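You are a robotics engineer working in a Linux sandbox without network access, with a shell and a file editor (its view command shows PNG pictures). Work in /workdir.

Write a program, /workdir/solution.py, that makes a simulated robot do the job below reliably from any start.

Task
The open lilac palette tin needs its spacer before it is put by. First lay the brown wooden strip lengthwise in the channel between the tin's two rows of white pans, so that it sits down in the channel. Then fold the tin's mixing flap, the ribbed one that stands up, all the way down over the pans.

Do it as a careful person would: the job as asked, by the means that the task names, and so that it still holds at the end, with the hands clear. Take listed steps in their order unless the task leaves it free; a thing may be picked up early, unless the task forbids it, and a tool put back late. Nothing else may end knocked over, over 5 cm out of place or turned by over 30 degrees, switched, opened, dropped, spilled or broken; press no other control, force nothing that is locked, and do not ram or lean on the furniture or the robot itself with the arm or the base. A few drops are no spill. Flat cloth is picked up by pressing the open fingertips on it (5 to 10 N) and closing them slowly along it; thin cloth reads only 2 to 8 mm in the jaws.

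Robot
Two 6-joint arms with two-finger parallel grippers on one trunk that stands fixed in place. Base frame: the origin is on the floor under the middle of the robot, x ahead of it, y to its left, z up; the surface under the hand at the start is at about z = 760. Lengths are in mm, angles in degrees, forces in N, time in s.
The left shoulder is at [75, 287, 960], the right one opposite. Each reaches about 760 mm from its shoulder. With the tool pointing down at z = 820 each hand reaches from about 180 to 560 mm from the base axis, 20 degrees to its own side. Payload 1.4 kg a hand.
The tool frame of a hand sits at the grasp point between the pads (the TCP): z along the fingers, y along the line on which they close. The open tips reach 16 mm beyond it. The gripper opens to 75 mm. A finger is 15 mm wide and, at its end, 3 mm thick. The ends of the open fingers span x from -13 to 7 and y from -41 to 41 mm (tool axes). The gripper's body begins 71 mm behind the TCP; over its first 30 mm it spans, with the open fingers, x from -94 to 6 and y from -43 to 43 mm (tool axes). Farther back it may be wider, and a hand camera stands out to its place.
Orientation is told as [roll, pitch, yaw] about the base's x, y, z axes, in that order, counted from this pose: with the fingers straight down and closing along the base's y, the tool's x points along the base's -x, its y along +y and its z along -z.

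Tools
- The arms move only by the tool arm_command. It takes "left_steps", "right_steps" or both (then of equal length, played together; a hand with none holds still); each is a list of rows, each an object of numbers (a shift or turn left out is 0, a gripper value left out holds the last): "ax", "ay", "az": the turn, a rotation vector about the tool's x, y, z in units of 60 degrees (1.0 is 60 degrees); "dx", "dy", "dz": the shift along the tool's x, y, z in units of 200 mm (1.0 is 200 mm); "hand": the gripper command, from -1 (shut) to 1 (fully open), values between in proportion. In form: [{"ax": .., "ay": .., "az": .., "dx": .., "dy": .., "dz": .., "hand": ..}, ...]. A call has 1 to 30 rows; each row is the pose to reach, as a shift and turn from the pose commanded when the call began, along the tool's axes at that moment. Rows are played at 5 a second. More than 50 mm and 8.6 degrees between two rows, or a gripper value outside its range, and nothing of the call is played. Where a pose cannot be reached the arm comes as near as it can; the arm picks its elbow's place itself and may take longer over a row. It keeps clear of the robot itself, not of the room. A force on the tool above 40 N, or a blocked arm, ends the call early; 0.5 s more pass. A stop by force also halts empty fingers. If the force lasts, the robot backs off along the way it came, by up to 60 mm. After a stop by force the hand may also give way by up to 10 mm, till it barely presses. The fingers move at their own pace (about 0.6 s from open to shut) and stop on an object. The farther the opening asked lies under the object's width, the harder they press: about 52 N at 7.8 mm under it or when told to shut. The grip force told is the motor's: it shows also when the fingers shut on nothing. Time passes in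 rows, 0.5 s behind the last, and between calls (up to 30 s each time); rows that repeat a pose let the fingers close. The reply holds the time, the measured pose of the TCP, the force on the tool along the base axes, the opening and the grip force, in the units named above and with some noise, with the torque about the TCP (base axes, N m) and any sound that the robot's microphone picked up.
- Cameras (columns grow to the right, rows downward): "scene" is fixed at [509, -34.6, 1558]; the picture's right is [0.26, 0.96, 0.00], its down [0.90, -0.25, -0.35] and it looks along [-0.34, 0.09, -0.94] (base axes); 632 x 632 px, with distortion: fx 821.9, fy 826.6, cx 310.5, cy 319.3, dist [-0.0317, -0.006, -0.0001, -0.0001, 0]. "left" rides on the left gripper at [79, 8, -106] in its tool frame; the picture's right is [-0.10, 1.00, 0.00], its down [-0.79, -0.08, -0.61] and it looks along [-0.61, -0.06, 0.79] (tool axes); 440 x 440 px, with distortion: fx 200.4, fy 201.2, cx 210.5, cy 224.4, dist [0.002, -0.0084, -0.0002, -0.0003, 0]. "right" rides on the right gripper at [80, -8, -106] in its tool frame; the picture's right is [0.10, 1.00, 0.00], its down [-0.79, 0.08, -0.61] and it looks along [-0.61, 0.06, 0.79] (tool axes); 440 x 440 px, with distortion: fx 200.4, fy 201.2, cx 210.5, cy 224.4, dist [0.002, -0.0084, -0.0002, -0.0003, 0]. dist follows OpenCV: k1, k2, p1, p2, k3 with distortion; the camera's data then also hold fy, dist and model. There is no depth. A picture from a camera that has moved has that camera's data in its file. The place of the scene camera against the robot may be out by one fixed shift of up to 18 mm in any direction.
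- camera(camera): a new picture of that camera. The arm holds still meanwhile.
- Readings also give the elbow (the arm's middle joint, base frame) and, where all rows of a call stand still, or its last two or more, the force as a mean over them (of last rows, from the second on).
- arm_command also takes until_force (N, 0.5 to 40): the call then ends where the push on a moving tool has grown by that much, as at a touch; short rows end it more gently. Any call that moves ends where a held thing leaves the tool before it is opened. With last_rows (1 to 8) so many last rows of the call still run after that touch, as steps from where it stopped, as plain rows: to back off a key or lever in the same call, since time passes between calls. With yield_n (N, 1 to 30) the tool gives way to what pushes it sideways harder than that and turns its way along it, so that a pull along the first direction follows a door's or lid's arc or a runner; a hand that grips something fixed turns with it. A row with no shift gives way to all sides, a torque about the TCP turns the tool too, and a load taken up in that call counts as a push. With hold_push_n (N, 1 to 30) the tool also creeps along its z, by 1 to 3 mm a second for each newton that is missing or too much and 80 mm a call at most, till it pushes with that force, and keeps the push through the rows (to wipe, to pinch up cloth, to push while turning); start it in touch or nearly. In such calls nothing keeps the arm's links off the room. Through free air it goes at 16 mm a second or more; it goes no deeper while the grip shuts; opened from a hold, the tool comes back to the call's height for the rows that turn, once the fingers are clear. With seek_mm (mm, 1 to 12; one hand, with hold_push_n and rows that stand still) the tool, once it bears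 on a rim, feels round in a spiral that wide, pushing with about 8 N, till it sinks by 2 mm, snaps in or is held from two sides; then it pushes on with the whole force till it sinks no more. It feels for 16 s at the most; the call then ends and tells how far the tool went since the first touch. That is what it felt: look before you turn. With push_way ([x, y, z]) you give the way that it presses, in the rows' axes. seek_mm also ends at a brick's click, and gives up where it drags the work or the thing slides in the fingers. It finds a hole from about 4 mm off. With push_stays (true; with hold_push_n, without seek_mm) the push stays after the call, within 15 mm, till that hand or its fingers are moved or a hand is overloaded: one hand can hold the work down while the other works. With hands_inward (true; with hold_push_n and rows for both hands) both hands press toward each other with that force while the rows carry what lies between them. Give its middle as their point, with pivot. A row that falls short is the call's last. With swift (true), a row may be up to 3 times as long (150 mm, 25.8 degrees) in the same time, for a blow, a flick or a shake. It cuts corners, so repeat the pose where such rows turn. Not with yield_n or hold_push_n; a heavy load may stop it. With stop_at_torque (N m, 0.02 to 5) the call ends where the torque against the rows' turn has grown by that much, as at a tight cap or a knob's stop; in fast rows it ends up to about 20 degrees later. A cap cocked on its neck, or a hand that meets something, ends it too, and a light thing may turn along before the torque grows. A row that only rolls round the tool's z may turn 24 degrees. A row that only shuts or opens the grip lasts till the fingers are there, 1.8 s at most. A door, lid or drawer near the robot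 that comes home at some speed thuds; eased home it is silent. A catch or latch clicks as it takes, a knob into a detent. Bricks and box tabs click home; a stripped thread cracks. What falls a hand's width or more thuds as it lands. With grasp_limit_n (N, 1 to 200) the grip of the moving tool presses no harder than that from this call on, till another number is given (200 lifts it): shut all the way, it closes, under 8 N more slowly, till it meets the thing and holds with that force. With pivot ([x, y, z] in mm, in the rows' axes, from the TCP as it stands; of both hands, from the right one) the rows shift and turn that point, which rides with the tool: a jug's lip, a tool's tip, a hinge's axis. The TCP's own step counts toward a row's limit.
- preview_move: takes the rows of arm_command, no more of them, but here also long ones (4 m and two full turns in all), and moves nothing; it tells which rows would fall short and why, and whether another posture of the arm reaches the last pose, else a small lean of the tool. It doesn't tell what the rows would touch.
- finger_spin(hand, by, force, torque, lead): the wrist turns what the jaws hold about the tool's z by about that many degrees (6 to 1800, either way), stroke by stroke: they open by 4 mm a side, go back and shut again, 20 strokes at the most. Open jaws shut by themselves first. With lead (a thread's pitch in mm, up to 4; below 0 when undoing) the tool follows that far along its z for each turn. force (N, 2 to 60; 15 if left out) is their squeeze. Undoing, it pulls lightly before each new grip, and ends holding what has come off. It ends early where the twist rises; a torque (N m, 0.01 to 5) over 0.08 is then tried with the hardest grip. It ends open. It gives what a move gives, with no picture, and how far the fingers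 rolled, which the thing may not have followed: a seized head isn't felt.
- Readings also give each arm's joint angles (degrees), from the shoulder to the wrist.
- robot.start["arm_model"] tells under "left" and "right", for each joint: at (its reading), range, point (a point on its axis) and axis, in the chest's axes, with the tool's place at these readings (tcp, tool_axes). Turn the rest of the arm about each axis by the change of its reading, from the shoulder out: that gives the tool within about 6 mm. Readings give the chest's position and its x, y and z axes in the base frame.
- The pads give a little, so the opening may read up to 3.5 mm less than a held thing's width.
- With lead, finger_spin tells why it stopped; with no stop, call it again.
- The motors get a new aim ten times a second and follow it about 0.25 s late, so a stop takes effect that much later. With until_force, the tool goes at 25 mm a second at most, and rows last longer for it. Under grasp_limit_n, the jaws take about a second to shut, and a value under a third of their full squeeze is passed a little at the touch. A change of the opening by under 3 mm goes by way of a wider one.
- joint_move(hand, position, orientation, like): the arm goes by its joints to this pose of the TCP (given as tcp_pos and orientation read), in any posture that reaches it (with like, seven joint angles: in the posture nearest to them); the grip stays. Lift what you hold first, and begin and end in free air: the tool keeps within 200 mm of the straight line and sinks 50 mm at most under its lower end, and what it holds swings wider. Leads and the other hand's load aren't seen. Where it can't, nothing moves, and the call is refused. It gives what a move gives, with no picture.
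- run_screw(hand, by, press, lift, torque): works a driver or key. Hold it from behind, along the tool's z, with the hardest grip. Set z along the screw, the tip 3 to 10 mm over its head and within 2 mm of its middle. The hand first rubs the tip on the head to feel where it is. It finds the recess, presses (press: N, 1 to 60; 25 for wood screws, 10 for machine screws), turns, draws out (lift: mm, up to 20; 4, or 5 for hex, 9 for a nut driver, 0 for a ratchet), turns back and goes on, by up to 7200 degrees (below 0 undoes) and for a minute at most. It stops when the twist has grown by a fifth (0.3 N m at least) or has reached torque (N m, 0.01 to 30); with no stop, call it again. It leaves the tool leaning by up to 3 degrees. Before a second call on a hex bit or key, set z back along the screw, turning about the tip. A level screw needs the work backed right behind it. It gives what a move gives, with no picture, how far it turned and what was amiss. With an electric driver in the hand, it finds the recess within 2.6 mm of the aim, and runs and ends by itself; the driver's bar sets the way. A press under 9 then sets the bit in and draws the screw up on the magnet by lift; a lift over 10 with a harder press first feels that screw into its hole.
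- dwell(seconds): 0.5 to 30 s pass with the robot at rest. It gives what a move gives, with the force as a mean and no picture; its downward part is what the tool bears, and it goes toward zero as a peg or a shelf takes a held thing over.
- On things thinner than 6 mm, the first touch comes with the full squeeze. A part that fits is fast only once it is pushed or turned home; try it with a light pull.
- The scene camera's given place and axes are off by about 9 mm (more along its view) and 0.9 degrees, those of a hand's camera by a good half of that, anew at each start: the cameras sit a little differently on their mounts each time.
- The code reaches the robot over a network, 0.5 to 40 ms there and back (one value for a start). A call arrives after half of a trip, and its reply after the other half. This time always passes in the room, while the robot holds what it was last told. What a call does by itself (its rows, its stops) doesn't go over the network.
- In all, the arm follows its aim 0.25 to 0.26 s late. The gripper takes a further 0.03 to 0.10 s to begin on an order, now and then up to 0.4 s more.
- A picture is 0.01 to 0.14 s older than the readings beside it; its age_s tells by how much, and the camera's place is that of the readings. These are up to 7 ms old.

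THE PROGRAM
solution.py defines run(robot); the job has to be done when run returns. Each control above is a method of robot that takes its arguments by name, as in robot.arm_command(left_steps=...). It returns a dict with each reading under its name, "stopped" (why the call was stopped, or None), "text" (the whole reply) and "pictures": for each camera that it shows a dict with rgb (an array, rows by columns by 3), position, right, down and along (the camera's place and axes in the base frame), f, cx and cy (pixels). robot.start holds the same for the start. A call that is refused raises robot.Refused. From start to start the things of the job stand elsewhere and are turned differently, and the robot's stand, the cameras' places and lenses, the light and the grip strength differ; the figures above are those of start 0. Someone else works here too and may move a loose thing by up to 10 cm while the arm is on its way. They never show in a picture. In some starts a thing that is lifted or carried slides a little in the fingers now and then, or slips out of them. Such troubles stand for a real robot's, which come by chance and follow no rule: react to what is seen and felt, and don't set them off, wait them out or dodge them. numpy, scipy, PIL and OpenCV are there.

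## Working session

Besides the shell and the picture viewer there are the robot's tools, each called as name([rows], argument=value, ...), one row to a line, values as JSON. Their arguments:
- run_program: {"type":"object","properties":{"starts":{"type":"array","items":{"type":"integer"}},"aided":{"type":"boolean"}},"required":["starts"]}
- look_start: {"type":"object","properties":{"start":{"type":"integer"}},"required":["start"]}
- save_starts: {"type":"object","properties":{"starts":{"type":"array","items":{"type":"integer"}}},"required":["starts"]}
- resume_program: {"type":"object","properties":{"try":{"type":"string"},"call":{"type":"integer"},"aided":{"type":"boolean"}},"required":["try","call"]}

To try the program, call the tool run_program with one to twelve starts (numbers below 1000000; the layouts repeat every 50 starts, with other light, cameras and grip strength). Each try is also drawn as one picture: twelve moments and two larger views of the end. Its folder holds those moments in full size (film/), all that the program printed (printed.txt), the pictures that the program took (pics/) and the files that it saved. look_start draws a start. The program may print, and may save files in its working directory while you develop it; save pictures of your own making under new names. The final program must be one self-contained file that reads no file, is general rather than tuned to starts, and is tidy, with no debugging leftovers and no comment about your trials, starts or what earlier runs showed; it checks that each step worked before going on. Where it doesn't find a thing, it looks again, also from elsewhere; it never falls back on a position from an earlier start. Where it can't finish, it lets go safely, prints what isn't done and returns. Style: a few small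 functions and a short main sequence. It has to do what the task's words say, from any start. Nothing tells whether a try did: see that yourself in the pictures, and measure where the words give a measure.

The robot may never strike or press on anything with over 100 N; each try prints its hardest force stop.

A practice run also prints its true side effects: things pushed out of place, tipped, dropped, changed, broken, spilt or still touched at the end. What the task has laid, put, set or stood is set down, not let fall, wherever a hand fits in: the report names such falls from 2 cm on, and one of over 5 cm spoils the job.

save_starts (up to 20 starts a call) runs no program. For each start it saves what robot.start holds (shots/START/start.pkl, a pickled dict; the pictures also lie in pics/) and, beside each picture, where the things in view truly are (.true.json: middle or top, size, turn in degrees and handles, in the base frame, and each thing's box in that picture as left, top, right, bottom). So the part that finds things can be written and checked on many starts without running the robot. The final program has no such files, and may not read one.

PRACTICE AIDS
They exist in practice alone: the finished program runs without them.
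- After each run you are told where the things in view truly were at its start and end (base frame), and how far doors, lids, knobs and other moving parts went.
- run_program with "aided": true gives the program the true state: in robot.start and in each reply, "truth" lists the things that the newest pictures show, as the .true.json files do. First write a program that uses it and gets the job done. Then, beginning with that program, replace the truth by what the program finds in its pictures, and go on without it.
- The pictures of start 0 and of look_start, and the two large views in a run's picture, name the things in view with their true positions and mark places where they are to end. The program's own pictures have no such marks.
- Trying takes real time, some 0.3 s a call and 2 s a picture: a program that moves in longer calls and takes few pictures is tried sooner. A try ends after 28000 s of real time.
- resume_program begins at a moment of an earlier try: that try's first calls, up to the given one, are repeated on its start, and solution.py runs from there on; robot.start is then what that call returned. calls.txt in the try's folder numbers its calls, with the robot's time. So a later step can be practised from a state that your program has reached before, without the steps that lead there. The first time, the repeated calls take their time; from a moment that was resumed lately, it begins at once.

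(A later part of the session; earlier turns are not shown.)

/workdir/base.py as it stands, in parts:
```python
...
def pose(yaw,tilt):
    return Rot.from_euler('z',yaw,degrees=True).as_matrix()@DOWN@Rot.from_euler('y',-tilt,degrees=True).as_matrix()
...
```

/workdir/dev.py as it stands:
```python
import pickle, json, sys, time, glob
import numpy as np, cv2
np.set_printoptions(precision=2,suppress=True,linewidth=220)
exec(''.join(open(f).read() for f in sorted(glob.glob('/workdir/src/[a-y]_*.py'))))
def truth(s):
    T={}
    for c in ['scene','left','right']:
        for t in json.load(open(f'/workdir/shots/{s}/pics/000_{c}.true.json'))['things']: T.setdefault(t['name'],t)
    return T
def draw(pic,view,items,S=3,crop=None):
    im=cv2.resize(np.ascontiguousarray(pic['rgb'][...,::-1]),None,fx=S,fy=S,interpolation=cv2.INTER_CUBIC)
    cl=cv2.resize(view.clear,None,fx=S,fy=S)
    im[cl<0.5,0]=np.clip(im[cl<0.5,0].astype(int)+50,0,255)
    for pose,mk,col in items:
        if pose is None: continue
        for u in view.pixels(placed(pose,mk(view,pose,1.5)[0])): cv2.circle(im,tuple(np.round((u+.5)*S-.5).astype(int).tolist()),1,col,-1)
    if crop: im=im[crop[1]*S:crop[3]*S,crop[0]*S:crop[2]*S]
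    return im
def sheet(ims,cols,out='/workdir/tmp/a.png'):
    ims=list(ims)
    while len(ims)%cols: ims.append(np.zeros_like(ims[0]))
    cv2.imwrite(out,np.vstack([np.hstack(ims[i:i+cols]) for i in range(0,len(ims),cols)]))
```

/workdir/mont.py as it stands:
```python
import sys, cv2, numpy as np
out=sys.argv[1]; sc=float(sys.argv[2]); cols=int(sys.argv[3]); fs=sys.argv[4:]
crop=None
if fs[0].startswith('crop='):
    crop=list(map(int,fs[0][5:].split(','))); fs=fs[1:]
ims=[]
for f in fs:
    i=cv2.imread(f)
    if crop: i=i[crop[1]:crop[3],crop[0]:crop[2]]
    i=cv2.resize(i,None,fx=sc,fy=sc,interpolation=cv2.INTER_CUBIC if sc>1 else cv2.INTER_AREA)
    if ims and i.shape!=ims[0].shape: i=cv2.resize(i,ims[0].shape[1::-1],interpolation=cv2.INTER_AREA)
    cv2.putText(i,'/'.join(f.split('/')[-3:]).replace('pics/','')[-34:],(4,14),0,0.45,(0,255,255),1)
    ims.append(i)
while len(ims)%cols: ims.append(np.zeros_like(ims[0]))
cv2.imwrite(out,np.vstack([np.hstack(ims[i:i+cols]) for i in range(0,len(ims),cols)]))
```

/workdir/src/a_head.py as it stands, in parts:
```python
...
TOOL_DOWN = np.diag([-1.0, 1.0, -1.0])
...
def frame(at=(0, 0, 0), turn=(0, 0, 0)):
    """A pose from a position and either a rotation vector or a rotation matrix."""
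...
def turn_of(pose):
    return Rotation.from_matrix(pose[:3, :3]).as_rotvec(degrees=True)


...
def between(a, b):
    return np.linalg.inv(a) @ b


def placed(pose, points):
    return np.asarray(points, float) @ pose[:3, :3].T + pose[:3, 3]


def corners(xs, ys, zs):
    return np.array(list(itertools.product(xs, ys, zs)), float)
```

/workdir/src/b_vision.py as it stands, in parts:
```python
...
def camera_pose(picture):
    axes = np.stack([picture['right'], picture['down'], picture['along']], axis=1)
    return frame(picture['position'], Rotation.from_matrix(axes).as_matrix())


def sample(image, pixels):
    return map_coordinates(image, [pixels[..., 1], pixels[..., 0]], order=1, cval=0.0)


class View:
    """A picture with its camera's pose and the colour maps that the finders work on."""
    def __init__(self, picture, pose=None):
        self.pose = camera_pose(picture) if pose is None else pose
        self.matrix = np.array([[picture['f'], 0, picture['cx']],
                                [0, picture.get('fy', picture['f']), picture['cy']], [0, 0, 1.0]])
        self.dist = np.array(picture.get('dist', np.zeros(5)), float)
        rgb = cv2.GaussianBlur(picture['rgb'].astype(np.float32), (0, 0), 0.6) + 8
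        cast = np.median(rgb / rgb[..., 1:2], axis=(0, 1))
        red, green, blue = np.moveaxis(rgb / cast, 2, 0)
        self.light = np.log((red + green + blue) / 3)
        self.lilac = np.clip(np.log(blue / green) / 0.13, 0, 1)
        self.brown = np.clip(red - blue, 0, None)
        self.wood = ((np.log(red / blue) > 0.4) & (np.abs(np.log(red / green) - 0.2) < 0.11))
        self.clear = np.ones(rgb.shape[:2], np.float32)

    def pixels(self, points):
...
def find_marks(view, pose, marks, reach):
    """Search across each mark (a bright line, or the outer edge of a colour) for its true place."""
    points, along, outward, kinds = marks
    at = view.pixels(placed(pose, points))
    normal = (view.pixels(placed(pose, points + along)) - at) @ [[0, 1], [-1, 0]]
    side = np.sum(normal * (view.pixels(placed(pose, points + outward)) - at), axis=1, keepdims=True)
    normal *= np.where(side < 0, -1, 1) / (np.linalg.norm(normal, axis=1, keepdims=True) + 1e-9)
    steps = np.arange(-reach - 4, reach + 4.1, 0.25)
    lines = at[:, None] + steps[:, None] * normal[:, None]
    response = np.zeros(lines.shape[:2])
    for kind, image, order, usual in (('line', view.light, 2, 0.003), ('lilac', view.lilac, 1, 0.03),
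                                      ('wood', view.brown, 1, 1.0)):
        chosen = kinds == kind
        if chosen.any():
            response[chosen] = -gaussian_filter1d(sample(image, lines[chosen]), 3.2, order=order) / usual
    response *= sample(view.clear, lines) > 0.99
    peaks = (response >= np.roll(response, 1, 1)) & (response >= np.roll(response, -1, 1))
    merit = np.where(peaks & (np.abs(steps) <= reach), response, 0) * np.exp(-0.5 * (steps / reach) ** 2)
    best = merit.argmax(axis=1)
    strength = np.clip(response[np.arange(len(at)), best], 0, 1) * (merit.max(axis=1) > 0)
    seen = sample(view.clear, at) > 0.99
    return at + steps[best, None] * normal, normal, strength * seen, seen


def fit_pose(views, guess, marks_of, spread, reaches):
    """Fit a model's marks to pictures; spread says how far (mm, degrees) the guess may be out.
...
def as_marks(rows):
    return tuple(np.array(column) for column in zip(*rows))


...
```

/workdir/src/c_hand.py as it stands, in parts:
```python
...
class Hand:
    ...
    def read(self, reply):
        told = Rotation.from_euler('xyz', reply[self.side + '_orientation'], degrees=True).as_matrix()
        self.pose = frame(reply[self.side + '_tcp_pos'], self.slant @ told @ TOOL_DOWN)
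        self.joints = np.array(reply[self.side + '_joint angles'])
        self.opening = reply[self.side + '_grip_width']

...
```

```bash
cd /workdir; cat runs/005_start12/printed.txt | head -24; python3 - <<'E'
import pickle
L=pickle.load(open('runs/005_start12/log.pkl','rb'))
for i,(n,kw,r,x) in enumerate(L):
    print(i,n,[(t['name'][:8],t.get('centre',t.get('top')),t.get('now')) for t in r.get('truth',[]) if t['name'] in('mixing flap','pan rack channel')])
E
P=runs/005_start12/pics; ls $P/*.png | tr '\n' ' '; python3 mont.py tmp/a.png 1.1 4 $(ls $P/*.png | tail -12)
```

```text
   [1] right 3.4 [332.2, -279.4, 918.6] [-0.5, -19.8, 90.1] F [-3.2, 2.5, 0.0] w 74.9  
   [2] left 6.3 [378.3, 170.4, 896.3] [-0.1, -14.8, -30.2] F [-5.5, 3.2, -1.0] w 75.3  
   [3] picture left [([412.0, 163.0, 765.0], 38.0, 0)]
   [4] picture scene [([412.0, 163.0, 765.0], 38.0, 0)]
   [5] left 8.9 [416.3, 166.3, 840.5] [-0.1, -0.3, 37.5] F [-5.5, 0.9, -0.4] w 49.9  
   [6] left 11.6 [417.7, 167.2, 828.4] [-0.1, -0.2, 38.0] F [-0.4, 1.0, -0.3] w 49.9  
   [7] picture left [([412.0, 163.0, 765.0], 38.0, 0)]
[419.2 166.6 764.2] [ 0.1 -0.2 36.9] 1.0
   [8] left 13.0 [422.4, 168.9, 792.7] [0.3, 0.2, 37.0] F [-3.5, 0.5, 1.0] w 49.9  
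   [9] left 15.7 [423.6, 170.1, 777.1] [-0.1, 0.1, 36.8] F [1.2, -0.4, 0.1] w 49.9  
   [10] picture left [([412.0, 163.0, 765.0], 38.0, 0)]
   [11] left 17.0 [423.3, 169.7, 777.1] [0.0, 0.1, 36.8] F [0.0, -0.5, -1.0] w 13.8  
   [12] picture left [([412.0, 163.0, 765.0], 38.0, 0)]
   [13] left 18.2 [421.4, 171.4, 796.7] [0.7, 0.7, 36.9] F [4.5, -2.1, -3.0] w 13.8  
   [14] picture left [([410.0, 163.0, 785.0], 37.0, 1)]
   [15] left 22.6 [394.7, 9.3, 806.1] [-0.1, -0.2, -89.4] F [-5.6, 5.2, 1.3] w 13.8  
   [16] picture left [([396.0, 31.0, 790.0], -88.0, 4)]
   [17] left 23.7 [395.8, 7.9, 788.8] [0.3, -0.7, -89.4] F [0.2, -0.8, 1.3] w 13.8  
   [18] left 26.4 [393.7, 10.2, 782.6] [0.0, 0.6, -89.8] F [1.8, -4.2, 2.5] w 13.8  
   [19] picture left [([395.0, 32.0, 767.0], -89.0, 3)]
   [20] left 28.0 [393.5, 10.2, 783.1] [0.1, 0.8, -89.8] F [0.3, -0.7, -0.2] w 39.7  
   [21] left 28.9 [391.1, 10.5, 827.5] [-0.7, 0.6, -89.9] F [-4.0, 4.3, -2.0] w 39.7  
   [22] picture left [([394.0, 33.0, 765.0], -89.0, 0)]
   [23] left 31.5 [332.4, 279.5, 910.6] [-0.5, -20.2, -89.8] F [5.1, 0.4, 1.2] w 39.7  
0 start [('pan rack', [509.0, -5.0, 765.0], None), ('mixing f', [469.0, -5.0, 809.0], 100.0)]
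1 arm_command [('pan rack', [509.0, -5.0, 765.0], None), ('mixing f', [469.0, -5.0, 809.0], 100.0)]
2 arm_command [('pan rack', [509.0, -5.0, 765.0], None), ('mixing f', [469.0, -5.0, 809.0], 100.0)]
3 camera [('pan rack', [509.0, -5.0, 765.0], None), ('mixing f', [469.0, -5.0, 809.0], 100.0)]
4 camera [('pan rack', [509.0, -5.0, 765.0], None), ('mixing f', [469.0, -5.0, 809.0], 100.0)]
5 arm_command [('pan rack', [509.0, -5.0, 765.0], None), ('mixing f', [469.0, -5.0, 809.0], 100.0)]
6 arm_command [('pan rack', [509.0, -5.0, 765.0], None), ('mixing f', [469.0, -5.0, 809.0], 100.0)]
7 camera [('pan rack', [509.0, -5.0, 765.0], None), ('mixing f', [469.0, -5.0, 809.0], 100.0)]
8 arm_command [('pan rack', [509.0, -5.0, 765.0], None), ('mixing f', [469.0, -5.0, 809.0], 100.0)]
9 arm_command [('pan rack', [509.0, -5.0, 765.0], None), ('mixing f', [469.0, -5.0, 809.0], 100.0)]
10 camera [('pan rack', [509.0, -5.0, 765.0], None), ('mixing f', [469.0, -5.0, 809.0], 100.0)]
11 arm_command [('pan rack', [509.0, -5.0, 765.0], None), ('mixing f', [469.0, -5.0, 809.0], 100.0)]
12 camera [('pan rack', [509.0, -5.0, 765.0], None), ('mixing f', [469.0, -5.0, 809.0], 100.0)]
13 arm_command [('pan rack', [509.0, -5.0, 765.0], None), ('mixing f', [469.0, -5.0, 809.0], 100.0)]
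14 camera [('pan rack', [509.0, -5.0, 765.0], None), ('mixing f', [469.0, -5.0, 809.0], 100.0)]
15 arm_command [('pan rack', [509.0, -6.0, 765.0], None), ('mixing f', [469.0, -6.0, 809.0], 100.2)]
16 camera [('pan rack', [509.0, -6.0, 765.0], None), ('mixing f', [469.0, -6.0, 809.0], 100.2)]
17 arm_command [('pan rack', [509.0, -6.0, 765.0], None), ('mixing f', [469.0, -6.0, 809.0], 100.2)]
18 arm_command [('pan rack', [509.0, -6.0, 765.0], None), ('mixing f', [469.0, -6.0, 809.0], 100.2)]
19 camera [('pan rack', [509.0, -6.0, 765.0], None), ('mixing f', [469.0, -6.0, 809.0], 100.2)]
20 arm_command [('pan rack', [509.0, -6.0, 765.0], None), ('mixing f', [469.0, -6.0, 809.0], 100.2)]
21 arm_command [('pan rack', [509.0, -6.0, 765.0], None), ('mixing f', [469.0, -6.0, 809.0], 100.2)]
22 camera [('pan rack', [509.0, -6.0, 765.0], None), ('mixing f', [469.0, -6.0, 809.0], 100.2)]
23 arm_command [('pan rack', [509.0, -6.0, 765.0], None), ('mixing f', [469.0, -6.0, 809.0], 100.2)]
24 arm_command [('pan rack', [509.0, -6.0, 765.0], None), ('mixing f', [469.0, -6.0, 809.0], 100.2)]
25 camera [('pan rack', [509.0, -6.0, 765.0], None), ('mixing f', [469.0, -6.0, 809.0], 100.2)]
26 arm_command [('pan rack', [509.0, -6.0, 765.0], None), ('mixing f', [469.0, -6.0, 809.0], 100.2)]
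27 camera [('pan rack', [509.0, -6.0, 765.0], None), ('mixing f', [469.0, -6.0, 809.0], 100.2)]
28 arm_command [('pan rack', [509.0, -6.0, 765.0], None), ('mixing f', [469.0, -6.0, 809.0], 100.2)]
29 camera [('pan rack', [509.0, -6.0, 765.0], None), ('mixing f', [469.0, -6.0, 809.0], 100.2)]
runs/005_start12/pics/000_left.png runs/005_start12/pics/000_right.png runs/005_start12/pics/000_scene.png runs/005_start12/pics/004_left.png runs/005_start12/pics/005_scene.png runs/005_start12/pics/009_left.png runs/005_start12/pics/012_left.png runs/005_start12/pics/015_left.png runs/005_start12/pics/017_left.png runs/005_start12/pics/020_left.png runs/005_start12/pics/023_left.png runs/005_start12/pics/027_left.png runs/005_start12/pics/031_right.png runs/005_start12/pics/033_right.png runs/005_start12/pics/035_right.png 
```

View /workdir/tmp/a.png

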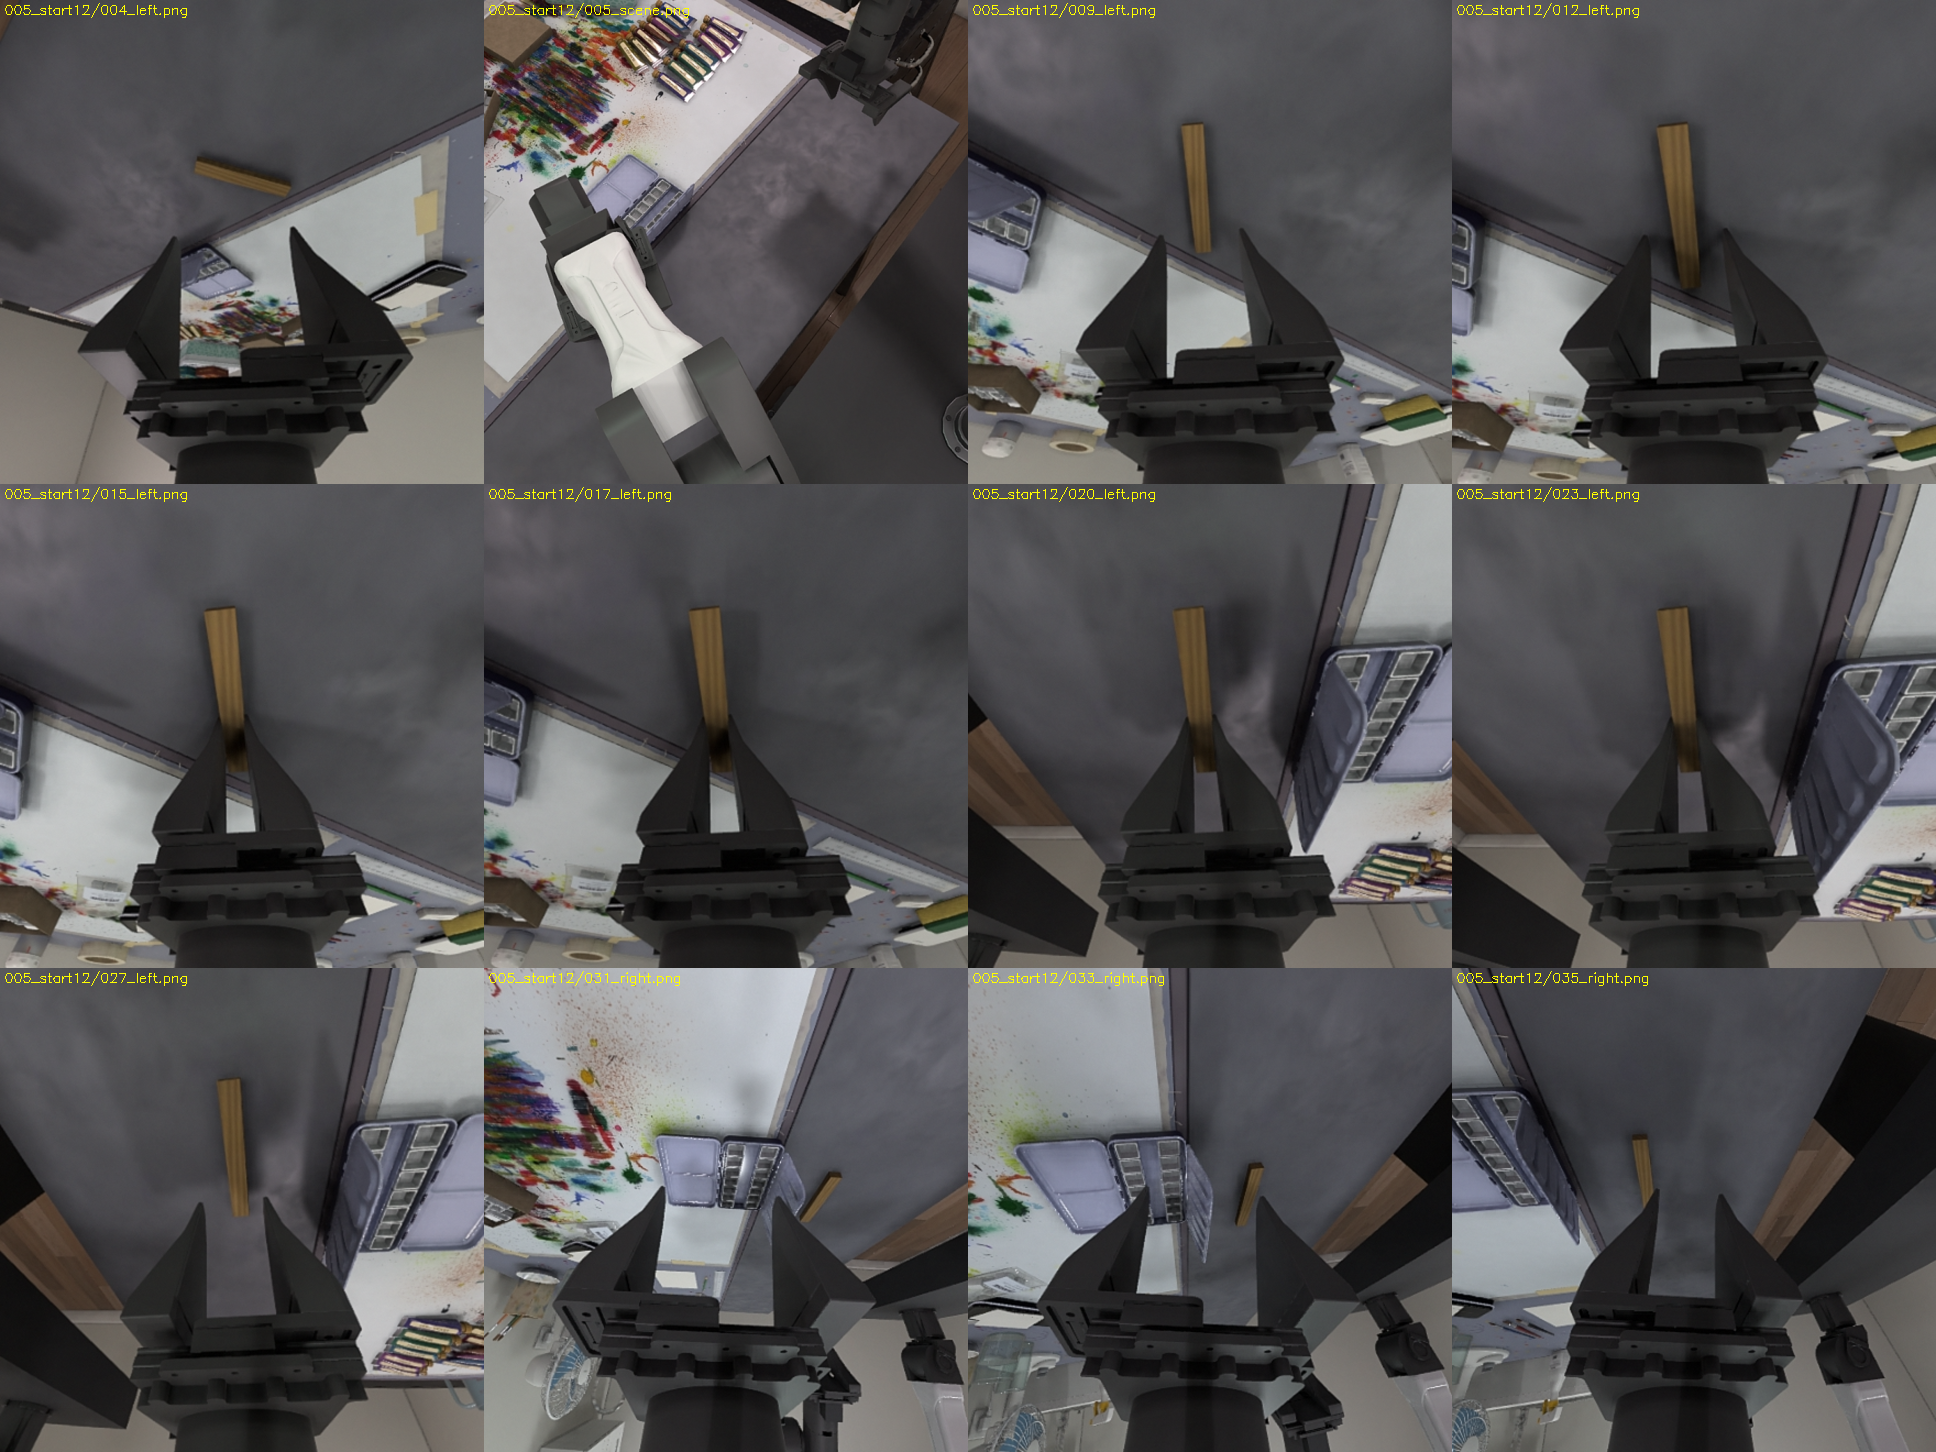

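```bash
cd /workdir; cat > t5.py <<'E'
from dev import *
# average rectified finger edges over the starts
accO=[];accI=[]
S=5
for s in range(40):
    d=pickle.load(open(f'shots/{s}/start.pkl','rb'))
    for side in ('left','right'):
        p=d['pictures'][side]
        tool=frame(d[side+'_tcp_pos'],Rotation.from_euler('xyz',d[side+'_orientation'],degrees=True).as_matrix()@TOOL_DOWN)
        v=View(p,between(tool,camera_pose(p)))
        if s<2: print(side,v.pose[:3,3],v.pose[:3,2], v.matrix[0], d[side+'_grip_width'])
        g=d[side+'_grip_width']/2
        Y,Z=np.meshgrid(np.arange(-80*S,80*S)/S,np.arange(30*S,-70*S,-1)/S)
        im=cv2.remap(v.light,v.pixels(np.stack([0*Y+7,Y,Z],-1)).astype(np.float32),None,cv2.INTER_LINEAR)
        accO.append(im)
a=np.array(accO)
f=lambda im: np.clip((im-3.2)*130,0,255).astype(np.uint8)
ims=[f(a[0::2].mean(0)),f(a[1::2].mean(0)),f(a[4]),f(a[7]),f(a[12]),f(a[25])]
ims=[cv2.cvtColor(i,cv2.COLOR_GRAY2BGR) for i in ims]
for im in ims:
    for y in range(-70,80,10):
        for z in range(20,-70,-10): cv2.circle(im,((y+80)*S,(30-z)*S),2,(0,0,255) if y and z else (0,255,0),-1)
sheet(ims,2)
E
python3 t5.py
```

```text
left [  79.62    7.7  -106.13] [-0.61 -0.06  0.79] [200.4   0.  210.5] 75.4
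right [  79.     -6.77 -106.36] [-0.61  0.06  0.79] [200.4   0.  210.5] 75.1
left [  79.27    8.19 -106.15] [-0.61 -0.06  0.79] [200.4   0.  210.5] 75.0
right [  79.81   -8.76 -106.5 ] [-0.61  0.06  0.79] [200.4   0.  210.5] 74.7
```

View /workdir/tmp/a.png

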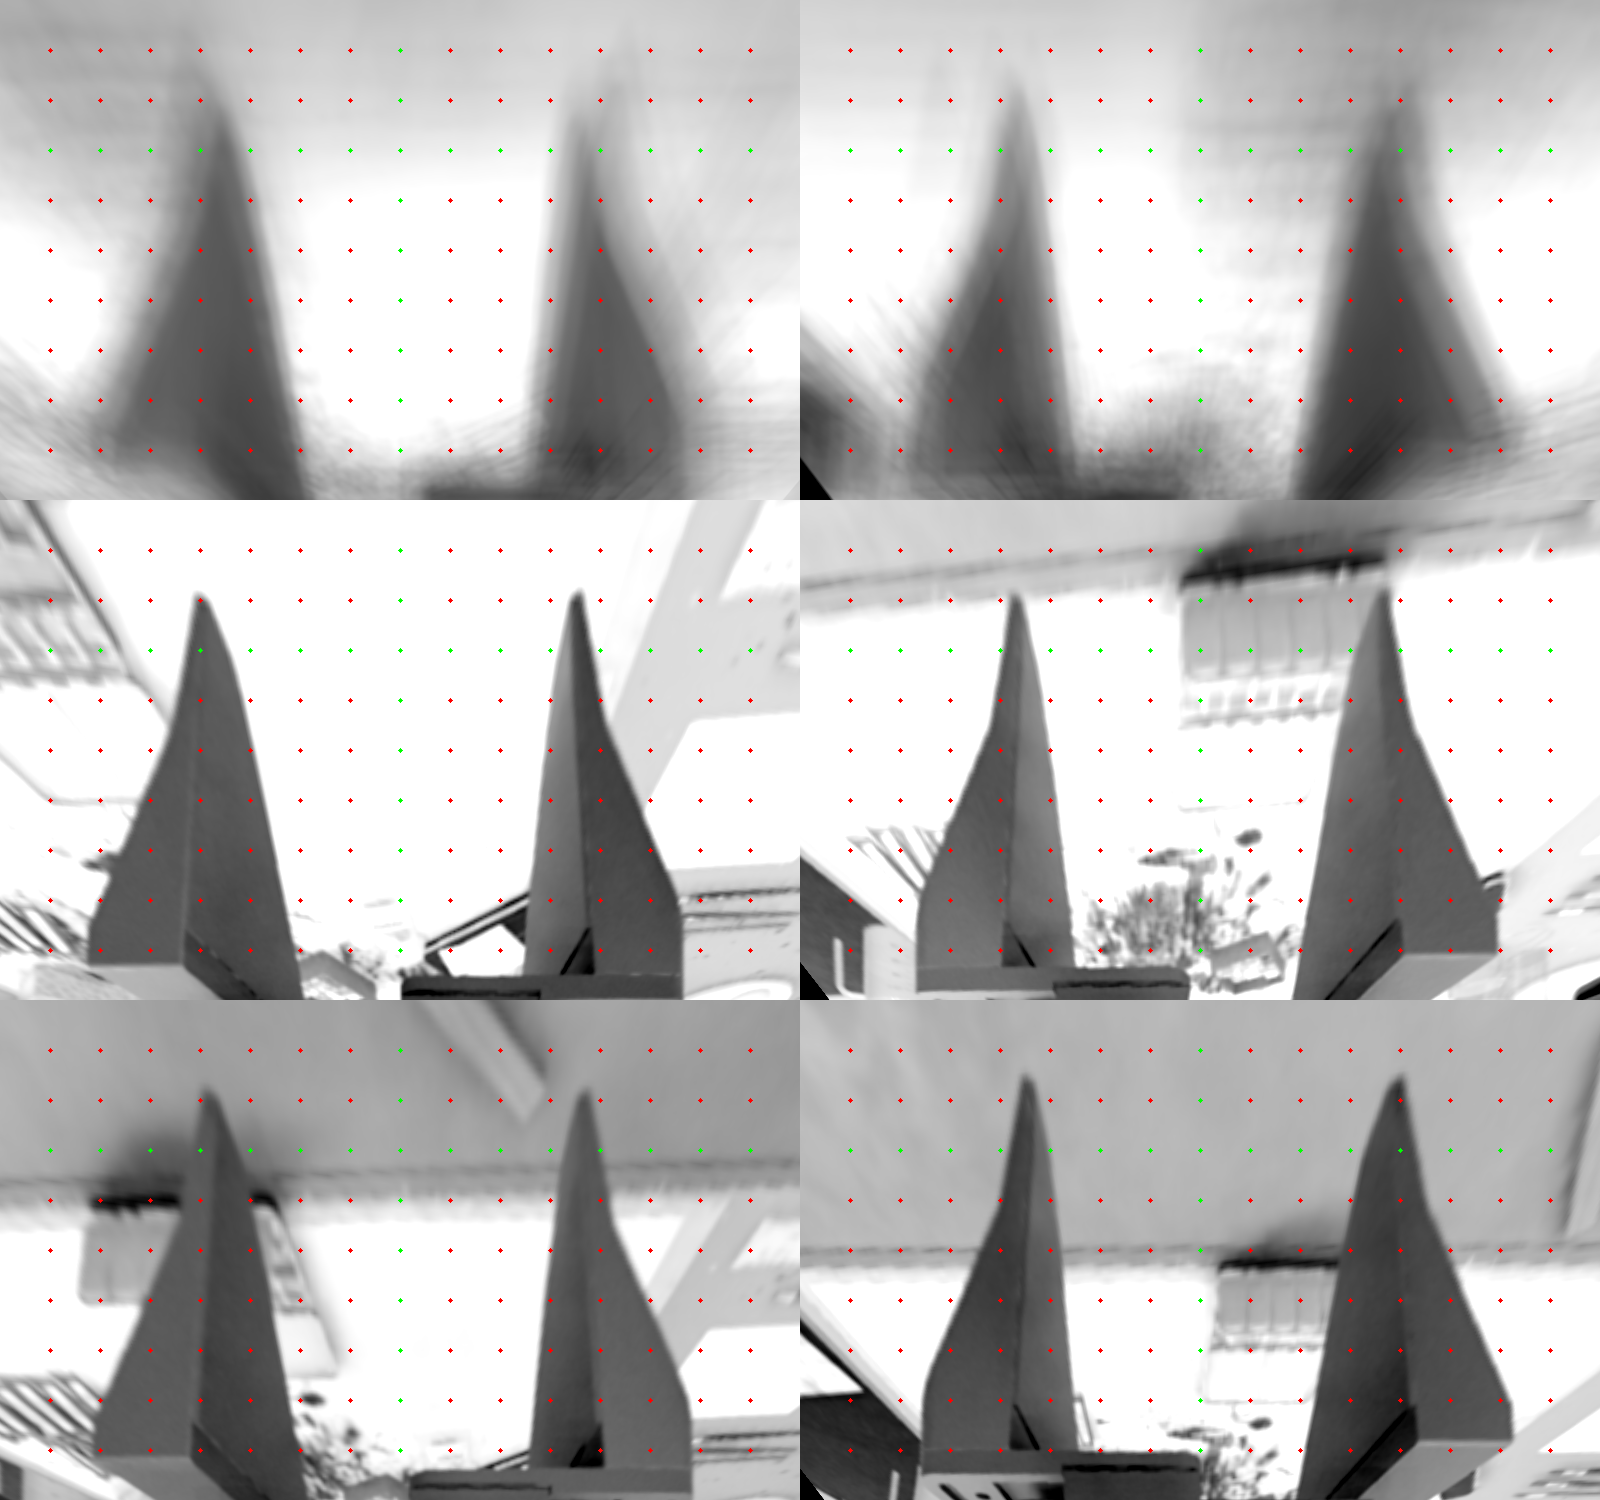

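```bash
cd /workdir; python3 - <<'E'
import re
s=open('src/b_vision.py').read()
s=s.replace("        self.light = np.log((red + green + blue) / 3)\n","        self.dark = -(red + green + blue) / 3\n        self.light = np.log(-self.dark)\n")
s=s.replace("('wood', view.brown, 1, 1.0)):","('wood', view.brown, 1, 1.0), ('dark', view.dark, 1, 1.0)):")
open('src/b_vision.py','w').write(s)
E
cat > t6.py <<'E'
from dev import *
views=[]
for s in range(40):
    d=pickle.load(open(f'shots/{s}/start.pkl','rb'))
    for side in ('left','right'):
        p=d['pictures'][side]
        tool=frame(d[side+'_tcp_pos'],Rotation.from_euler('xyz',d[side+'_orientation'],degrees=True).as_matrix()@TOOL_DOWN)
        views.append((p,View(p,between(tool,camera_pose(p)))))
zo=np.array([11,6,0,-8,-14,-22,-30,-38,-44,-54.]); to=np.interp(-zo,[-15,15,48,62],[1,6,21,21.5])
zi=np.array([15,12,7,0,-8,-16,-24,-32,-40.]); xi=-3-(16-zi)*0.8
ztip=13.
def marks(view,pose,reach):
    rows=[]; X,Y,Z=np.eye(3)
    for s in(-1,1):
        for k in range(len(zo)):
            a,b=max(k-1,0),min(k+1,len(zo)-1)
            d=np.array([0,s*(to[b]-to[a]),zo[b]-zo[a]]); rows.append(((7,s*(37.5+to[k]),zo[k]),d/np.linalg.norm(d),s*Y,'dark'))
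        for k in range(len(zi)):
            rows.append(((xi[k],s*37.5,zi[k]),np.array([-.6,0,-.8]),-s*Y,'dark'))
        rows+= [((7,s*(37.5+yt),ztip),Y,Z,'dark')]*3
    return as_marks(rows)
yt=0.3
poses=[np.eye(4)]*80
for it in range(7):
    res=[];Q=[];new=[]
    for (p,v) in views:
        g,q=fit_pose([v],np.eye(4),marks,np.array([3,3,3,.4,.4,.4]),(14,8,5,3,2))
        new.append(g);Q.append(q)
    poses=new
    mean=np.mean([np.r_[g[:3,3],turn_of(g)] for g in poses],0); sd=np.std([np.r_[g[:3,3],turn_of(g)] for g in poses],0)
    M=frame(mean[:3],mean[3:])
    m=marks(None,None,0); n=len(zo)+len(zi)+3
    par=np.array(([[0,-1,0]]*len(zo)+[[1,0,0]]*len(zi)+[[0,0,1]]*3)+([[0,1,0]]*len(zo)+[[1,0,0]]*len(zi)+[[0,0,1]]*3),float)
    D=[];W=[]
    for (p,v),g in zip(views,poses):
        at,nr,st,seen=find_marks(v,g,m,3)
        g2=g@np.linalg.inv(M)
        a=v.pixels(placed(g2,m[0])); J=np.sum((v.pixels(placed(g2,m[0]+par))-a)*nr,1)
        D.append(np.sum((at-a)*nr,1)/J); W.append(st)
    D=np.array(D).reshape(-1,n);W=np.array(W).reshape(-1,n)
    d=np.array([np.median(D[W[:,k]>.5,k]) for k in range(n)])
    print(it,'mean',mean,'sd',sd,'q',np.percentile(Q,[0,10,50]))
    to+=d[:len(zo)]; xi+=d[len(zo):-3]; ztip+=d[-1]
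print(zo,to,zi,xi,ztip)
sheet([draw(p,v,[(g,marks,(0,0,255))],3,(90,170,350,330)) for (p,v),g in list(zip(views,poses))[:6]],2)
E
python3 t6.py
```

```text
0 mean [ 0.33  0.3  -0.02  0.   -0.01  0.  ] sd [3.79 2.85 3.   0.07 0.05 0.07] q [0.2  0.61 0.73]
1 mean [-0.04  0.23 -0.21  0.01 -0.03  0.  ] sd [3.89 2.85 3.74 0.11 0.07 0.08] q [0.18 0.77 0.89]
2 mean [ 0.04  0.25 -0.22  0.01 -0.02  0.  ] sd [3.9  2.86 3.8  0.11 0.07 0.09] q [0.18 0.75 0.89]
3 mean [0.07 0.35 0.01 0.   0.01 0.01] sd [3.9  3.04 3.83 0.11 0.07 0.09] q [0.18 0.79 0.91]
4 mean [-0.03  0.35 -0.07  0.01 -0.    0.  ] sd [3.9  3.05 3.82 0.11 0.07 0.09] q [0.16 0.77 0.89]
5 mean [-0.01  0.36 -0.07  0.01  0.02  0.  ] sd [3.9  3.05 3.78 0.11 0.07 0.09] q [0.16 0.8  0.89]
6 mean [-0.02  0.36 -0.01  0.    0.03  0.  ] sd [3.9  3.05 3.79 0.11 0.07 0.09] q [0.18 0.77 0.91]
[ 11.   6.   0.  -8. -14. -22. -30. -38. -44. -54.] [ 2.02  2.93  4.    5.38  6.9  10.04 13.32 16.71 19.2  22.55] [ 15.  12.   7.   0.  -8. -16. -24. -32. -40.] [ -5.93  -8.8  -13.49 -19.33 -24.42 -29.62 -34.6  -39.95 -46.15] 12.612241140999085
```

View /workdir/tmp/a.png

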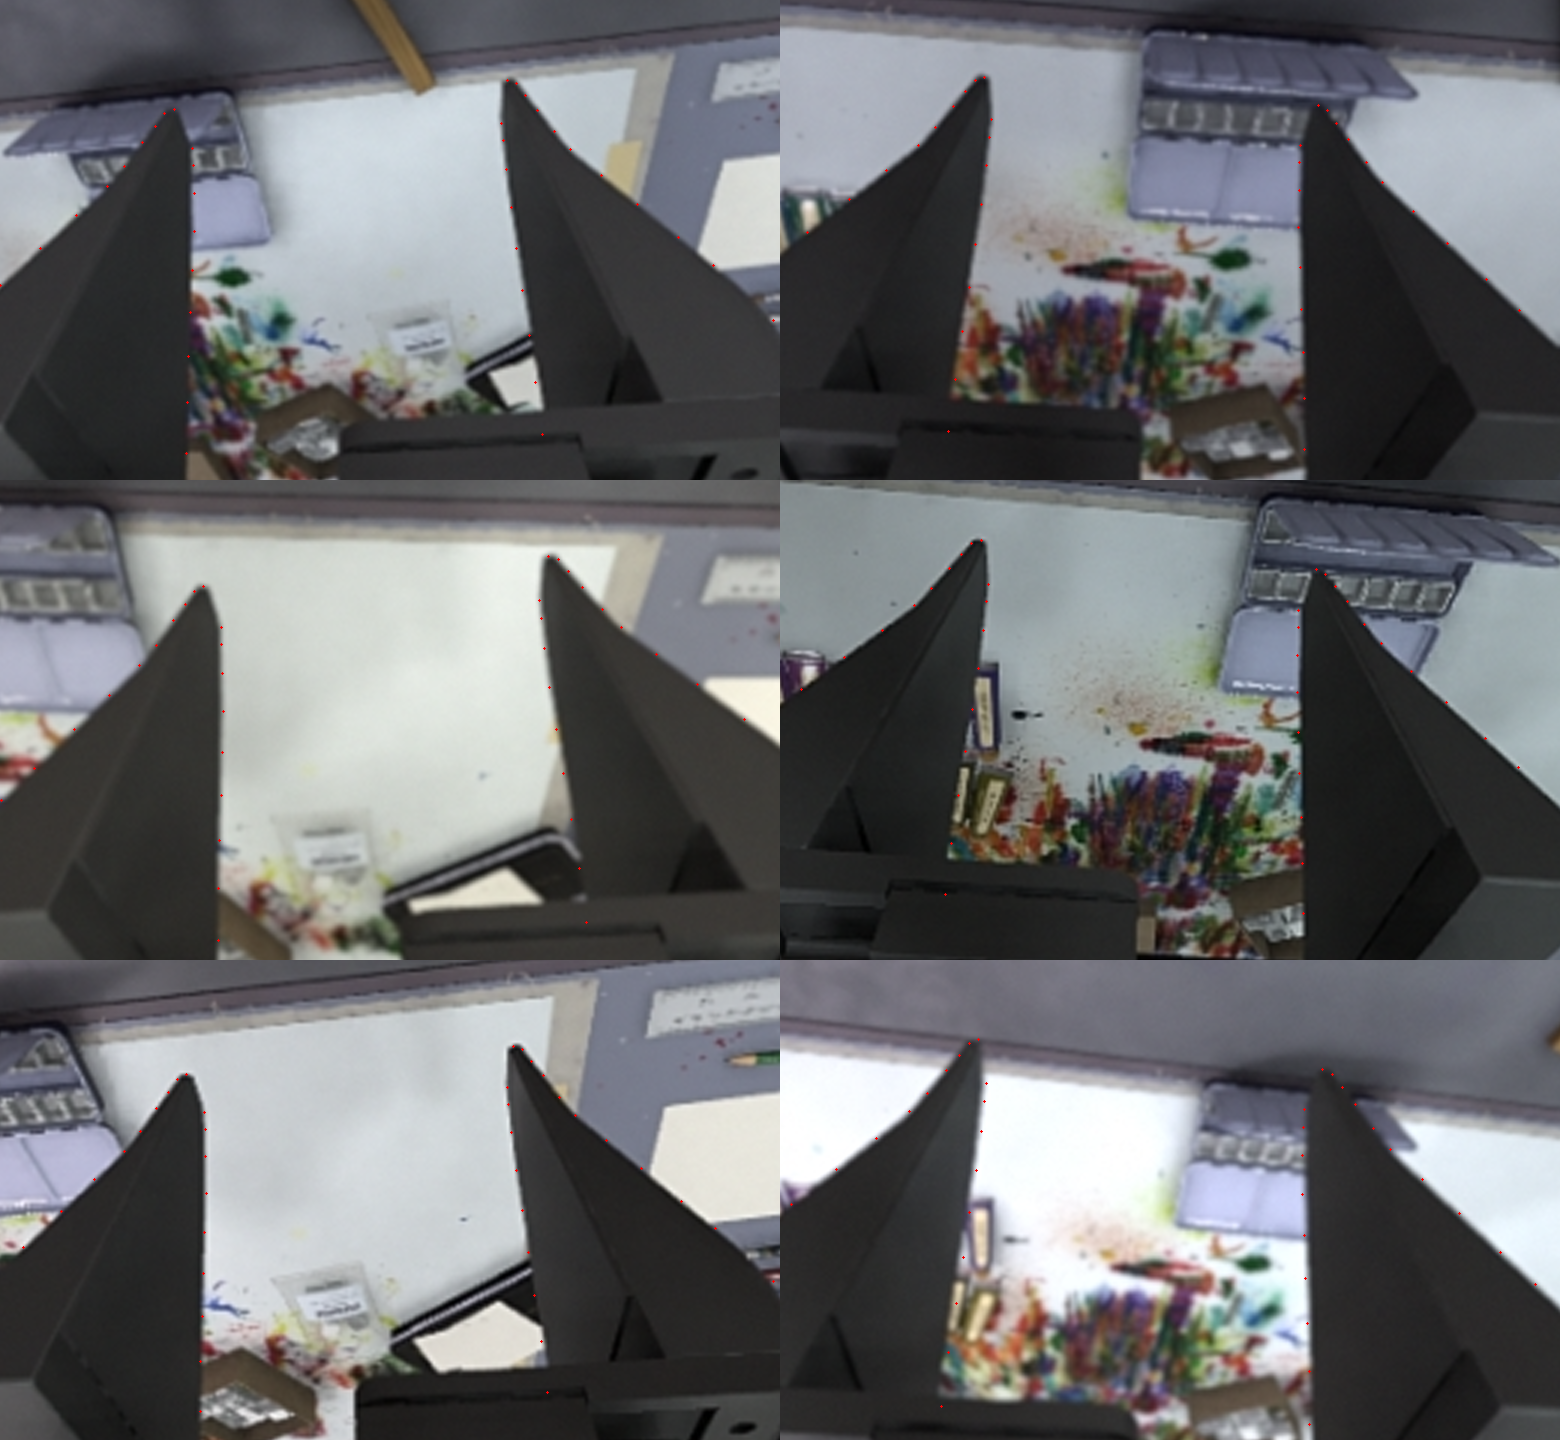

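```bash
cd /workdir; cat > t6.py <<'E'
from dev import *
views=[]
for s in range(40):
    d=pickle.load(open(f'shots/{s}/start.pkl','rb'))
    for side in ('left','right'):
        p=d['pictures'][side]
        tool=frame(d[side+'_tcp_pos'],Rotation.from_euler('xyz',d[side+'_orientation'],degrees=True).as_matrix()@TOOL_DOWN)
        views.append((p,View(p,between(tool,camera_pose(p)))))
outer=np.array([(7,2,11),(7,6.6,-14),(7,20.5,-47)],float)
inner=np.array([(-6,0,15),(-19,0,0),(-35,0,-24)],float)
tip=np.array([5,1,16.])
def build(th):
    o=outer.copy(); i=inner.copy(); t=tip.copy()
    o[:,1]+=th[:3]; o[:,0]+=th[3:6]; i[:,0]+=th[6:9]; i[:,1]+=th[9:12]; t[0]+=th[12]
    rows=[]; X,Y,Z=np.eye(3)
    for s in(-1,1):
        for line,out in ((o,1),(i,-1)):
            pts=(line+[0,37.5,0])*[1,s,1]
            for a,b in zip(pts,pts[1:]):
                rows+=[(a+(b-a)*u,(b-a)/np.linalg.norm(b-a),s*out*Y,'dark') for u in np.arange(.1,1,.2)]
        rows+=[((t+[0,37.5,0])*[1,s,1],Y,Z,'dark')]*3
    return as_marks(rows),o,i,t
def coarse(v,m):
    sh=corners(*[np.arange(-12,12.1,2)]*3)[:,None]
    d=sample(v.light,v.pixels(m[0]+m[2]*1.5+sh))-sample(v.light,v.pixels(m[0]-m[2]*1.5+sh))
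    return frame(sh[np.clip(d,-.3,.3).mean(1).argmax(),0])
th=np.zeros(13)
for it in range(5):
    m=build(th)[0]; poses=[];Q=[];F=[]
    for p,v in views:
        g,q=fit_pose([v],coarse(v,m),lambda *a:m,np.array([5,5,5,.4,.4,.4]),(5,3,2,1.5)); poses.append(np.r_[g[:3,3],turn_of(g)]);Q.append(q)
        F.append(find_marks(v,g,m,2))
    poses=np.array(poses); print(it,poses.mean(0),poses.std(0),np.percentile(Q,[0,10,50]))
    def res(x):
        P=build(x[:13])[0][0]; X=x[13:].reshape(-1,6); r=[]
        for (p,v),y,(at,nr,st,_) in zip(views,X,F):
            e=np.sum((v.pixels(placed(frame(y[:3],y[3:]),P))-at)*nr,1); r+=[st*e/np.sqrt(1+(e/.5)**2)/.4,y/[3,3,3,.3,.3,.3]]
        return np.concatenate(r+[x[:13]/4])
    from scipy.sparse import lil_matrix
    n=len(m[0])+6; sp=lil_matrix((80*n+13,13+480)); sp[:,:13]=1
    for k in range(80): sp[k*n:(k+1)*n,13+6*k:19+6*k]=1
    r=least_squares(res,np.r_[th,poses.ravel()],jac_sparsity=sp,x_scale='jac',max_nfev=40); th=r.x[:13]
    print(*build(th)[1:],r.cost)
print(np.abs(poses).max(0))
o=np.argsort(Q)[:6]
sheet([draw(*views[k],[(frame(poses[k,:3],poses[k,3:]),lambda *a:m,(0,0,255))],3,(90,170,350,330)) for k in o],2)
E
time python3 t6.py
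```

```text
0 [ 0.21  0.2  -0.16  0.01 -0.   -0.  ] [4.43 3.54 5.06 0.13 0.06 0.09] [0.85 0.91 0.98]
[[  7.76   1.58  11.  ]
 [  7.78   6.02 -14.  ]
 [  7.69  19.94 -47.  ]] [[ -1.02  -1.04  15.  ]
 [-14.85  -0.94   0.  ]
 [-35.59   0.28 -24.  ]] [ 5.33  1.   16.  ] 570.4478760621797
1 [ 0.11  0.19 -0.5   0.01  0.01  0.  ] [4.39 3.48 5.   0.12 0.06 0.09] [0.83 0.91 0.98]
[[  7.92   1.45  11.  ]
 [  7.84   5.94 -14.  ]
 [  7.86  19.73 -47.  ]] [[ -0.08  -1.05  15.  ]
 [-14.07  -1.15   0.  ]
 [-35.39   0.24 -24.  ]] [ 5.35  1.   16.  ] 575.1381566127984
2 [ 0.11  0.19 -0.5   0.01  0.    0.  ] [4.38 3.47 5.   0.12 0.06 0.09] [0.83 0.89 0.98]
[[  7.98   1.4   11.  ]
 [  7.82   5.96 -14.  ]
 [  7.9   19.69 -47.  ]] [[ -0.38  -0.94  15.  ]
 [-13.9   -1.2    0.  ]
 [-35.11   0.18 -24.  ]] [ 5.34  1.   16.  ] 597.6444059306469
3 [ 0.11  0.19 -0.47  0.01  0.    0.  ] [4.38 3.47 4.99 0.12 0.07 0.09] [0.83 0.91 0.98]
[[  7.93   1.44  11.  ]
 [  7.84   5.93 -14.  ]
 [  7.99  19.58 -47.  ]] [[ -0.08  -1.    15.  ]
 [-13.91  -1.2    0.  ]
 [-35.13   0.18 -24.  ]] [ 5.33  1.   16.  ] 589.9330916925798
4 [ 0.11  0.19 -0.48  0.01  0.    0.  ] [4.38 3.47 4.98 0.12 0.07 0.1 ] [0.85 0.91 0.98]
[[  8.02   1.37  11.  ]
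 [  7.84   5.93 -14.  ]
 [  7.99  19.57 -47.  ]] [[  0.04  -1.01  15.  ]
 [-13.79  -1.23   0.  ]
 [-35.01   0.16 -24.  ]] [ 5.33  1.   16.  ] 594.994784603277
[ 9.98 10.96 13.68  0.27  0.15  0.19]
real	1m47.912s
user	1m42.191s
sys	0m5.645s
```

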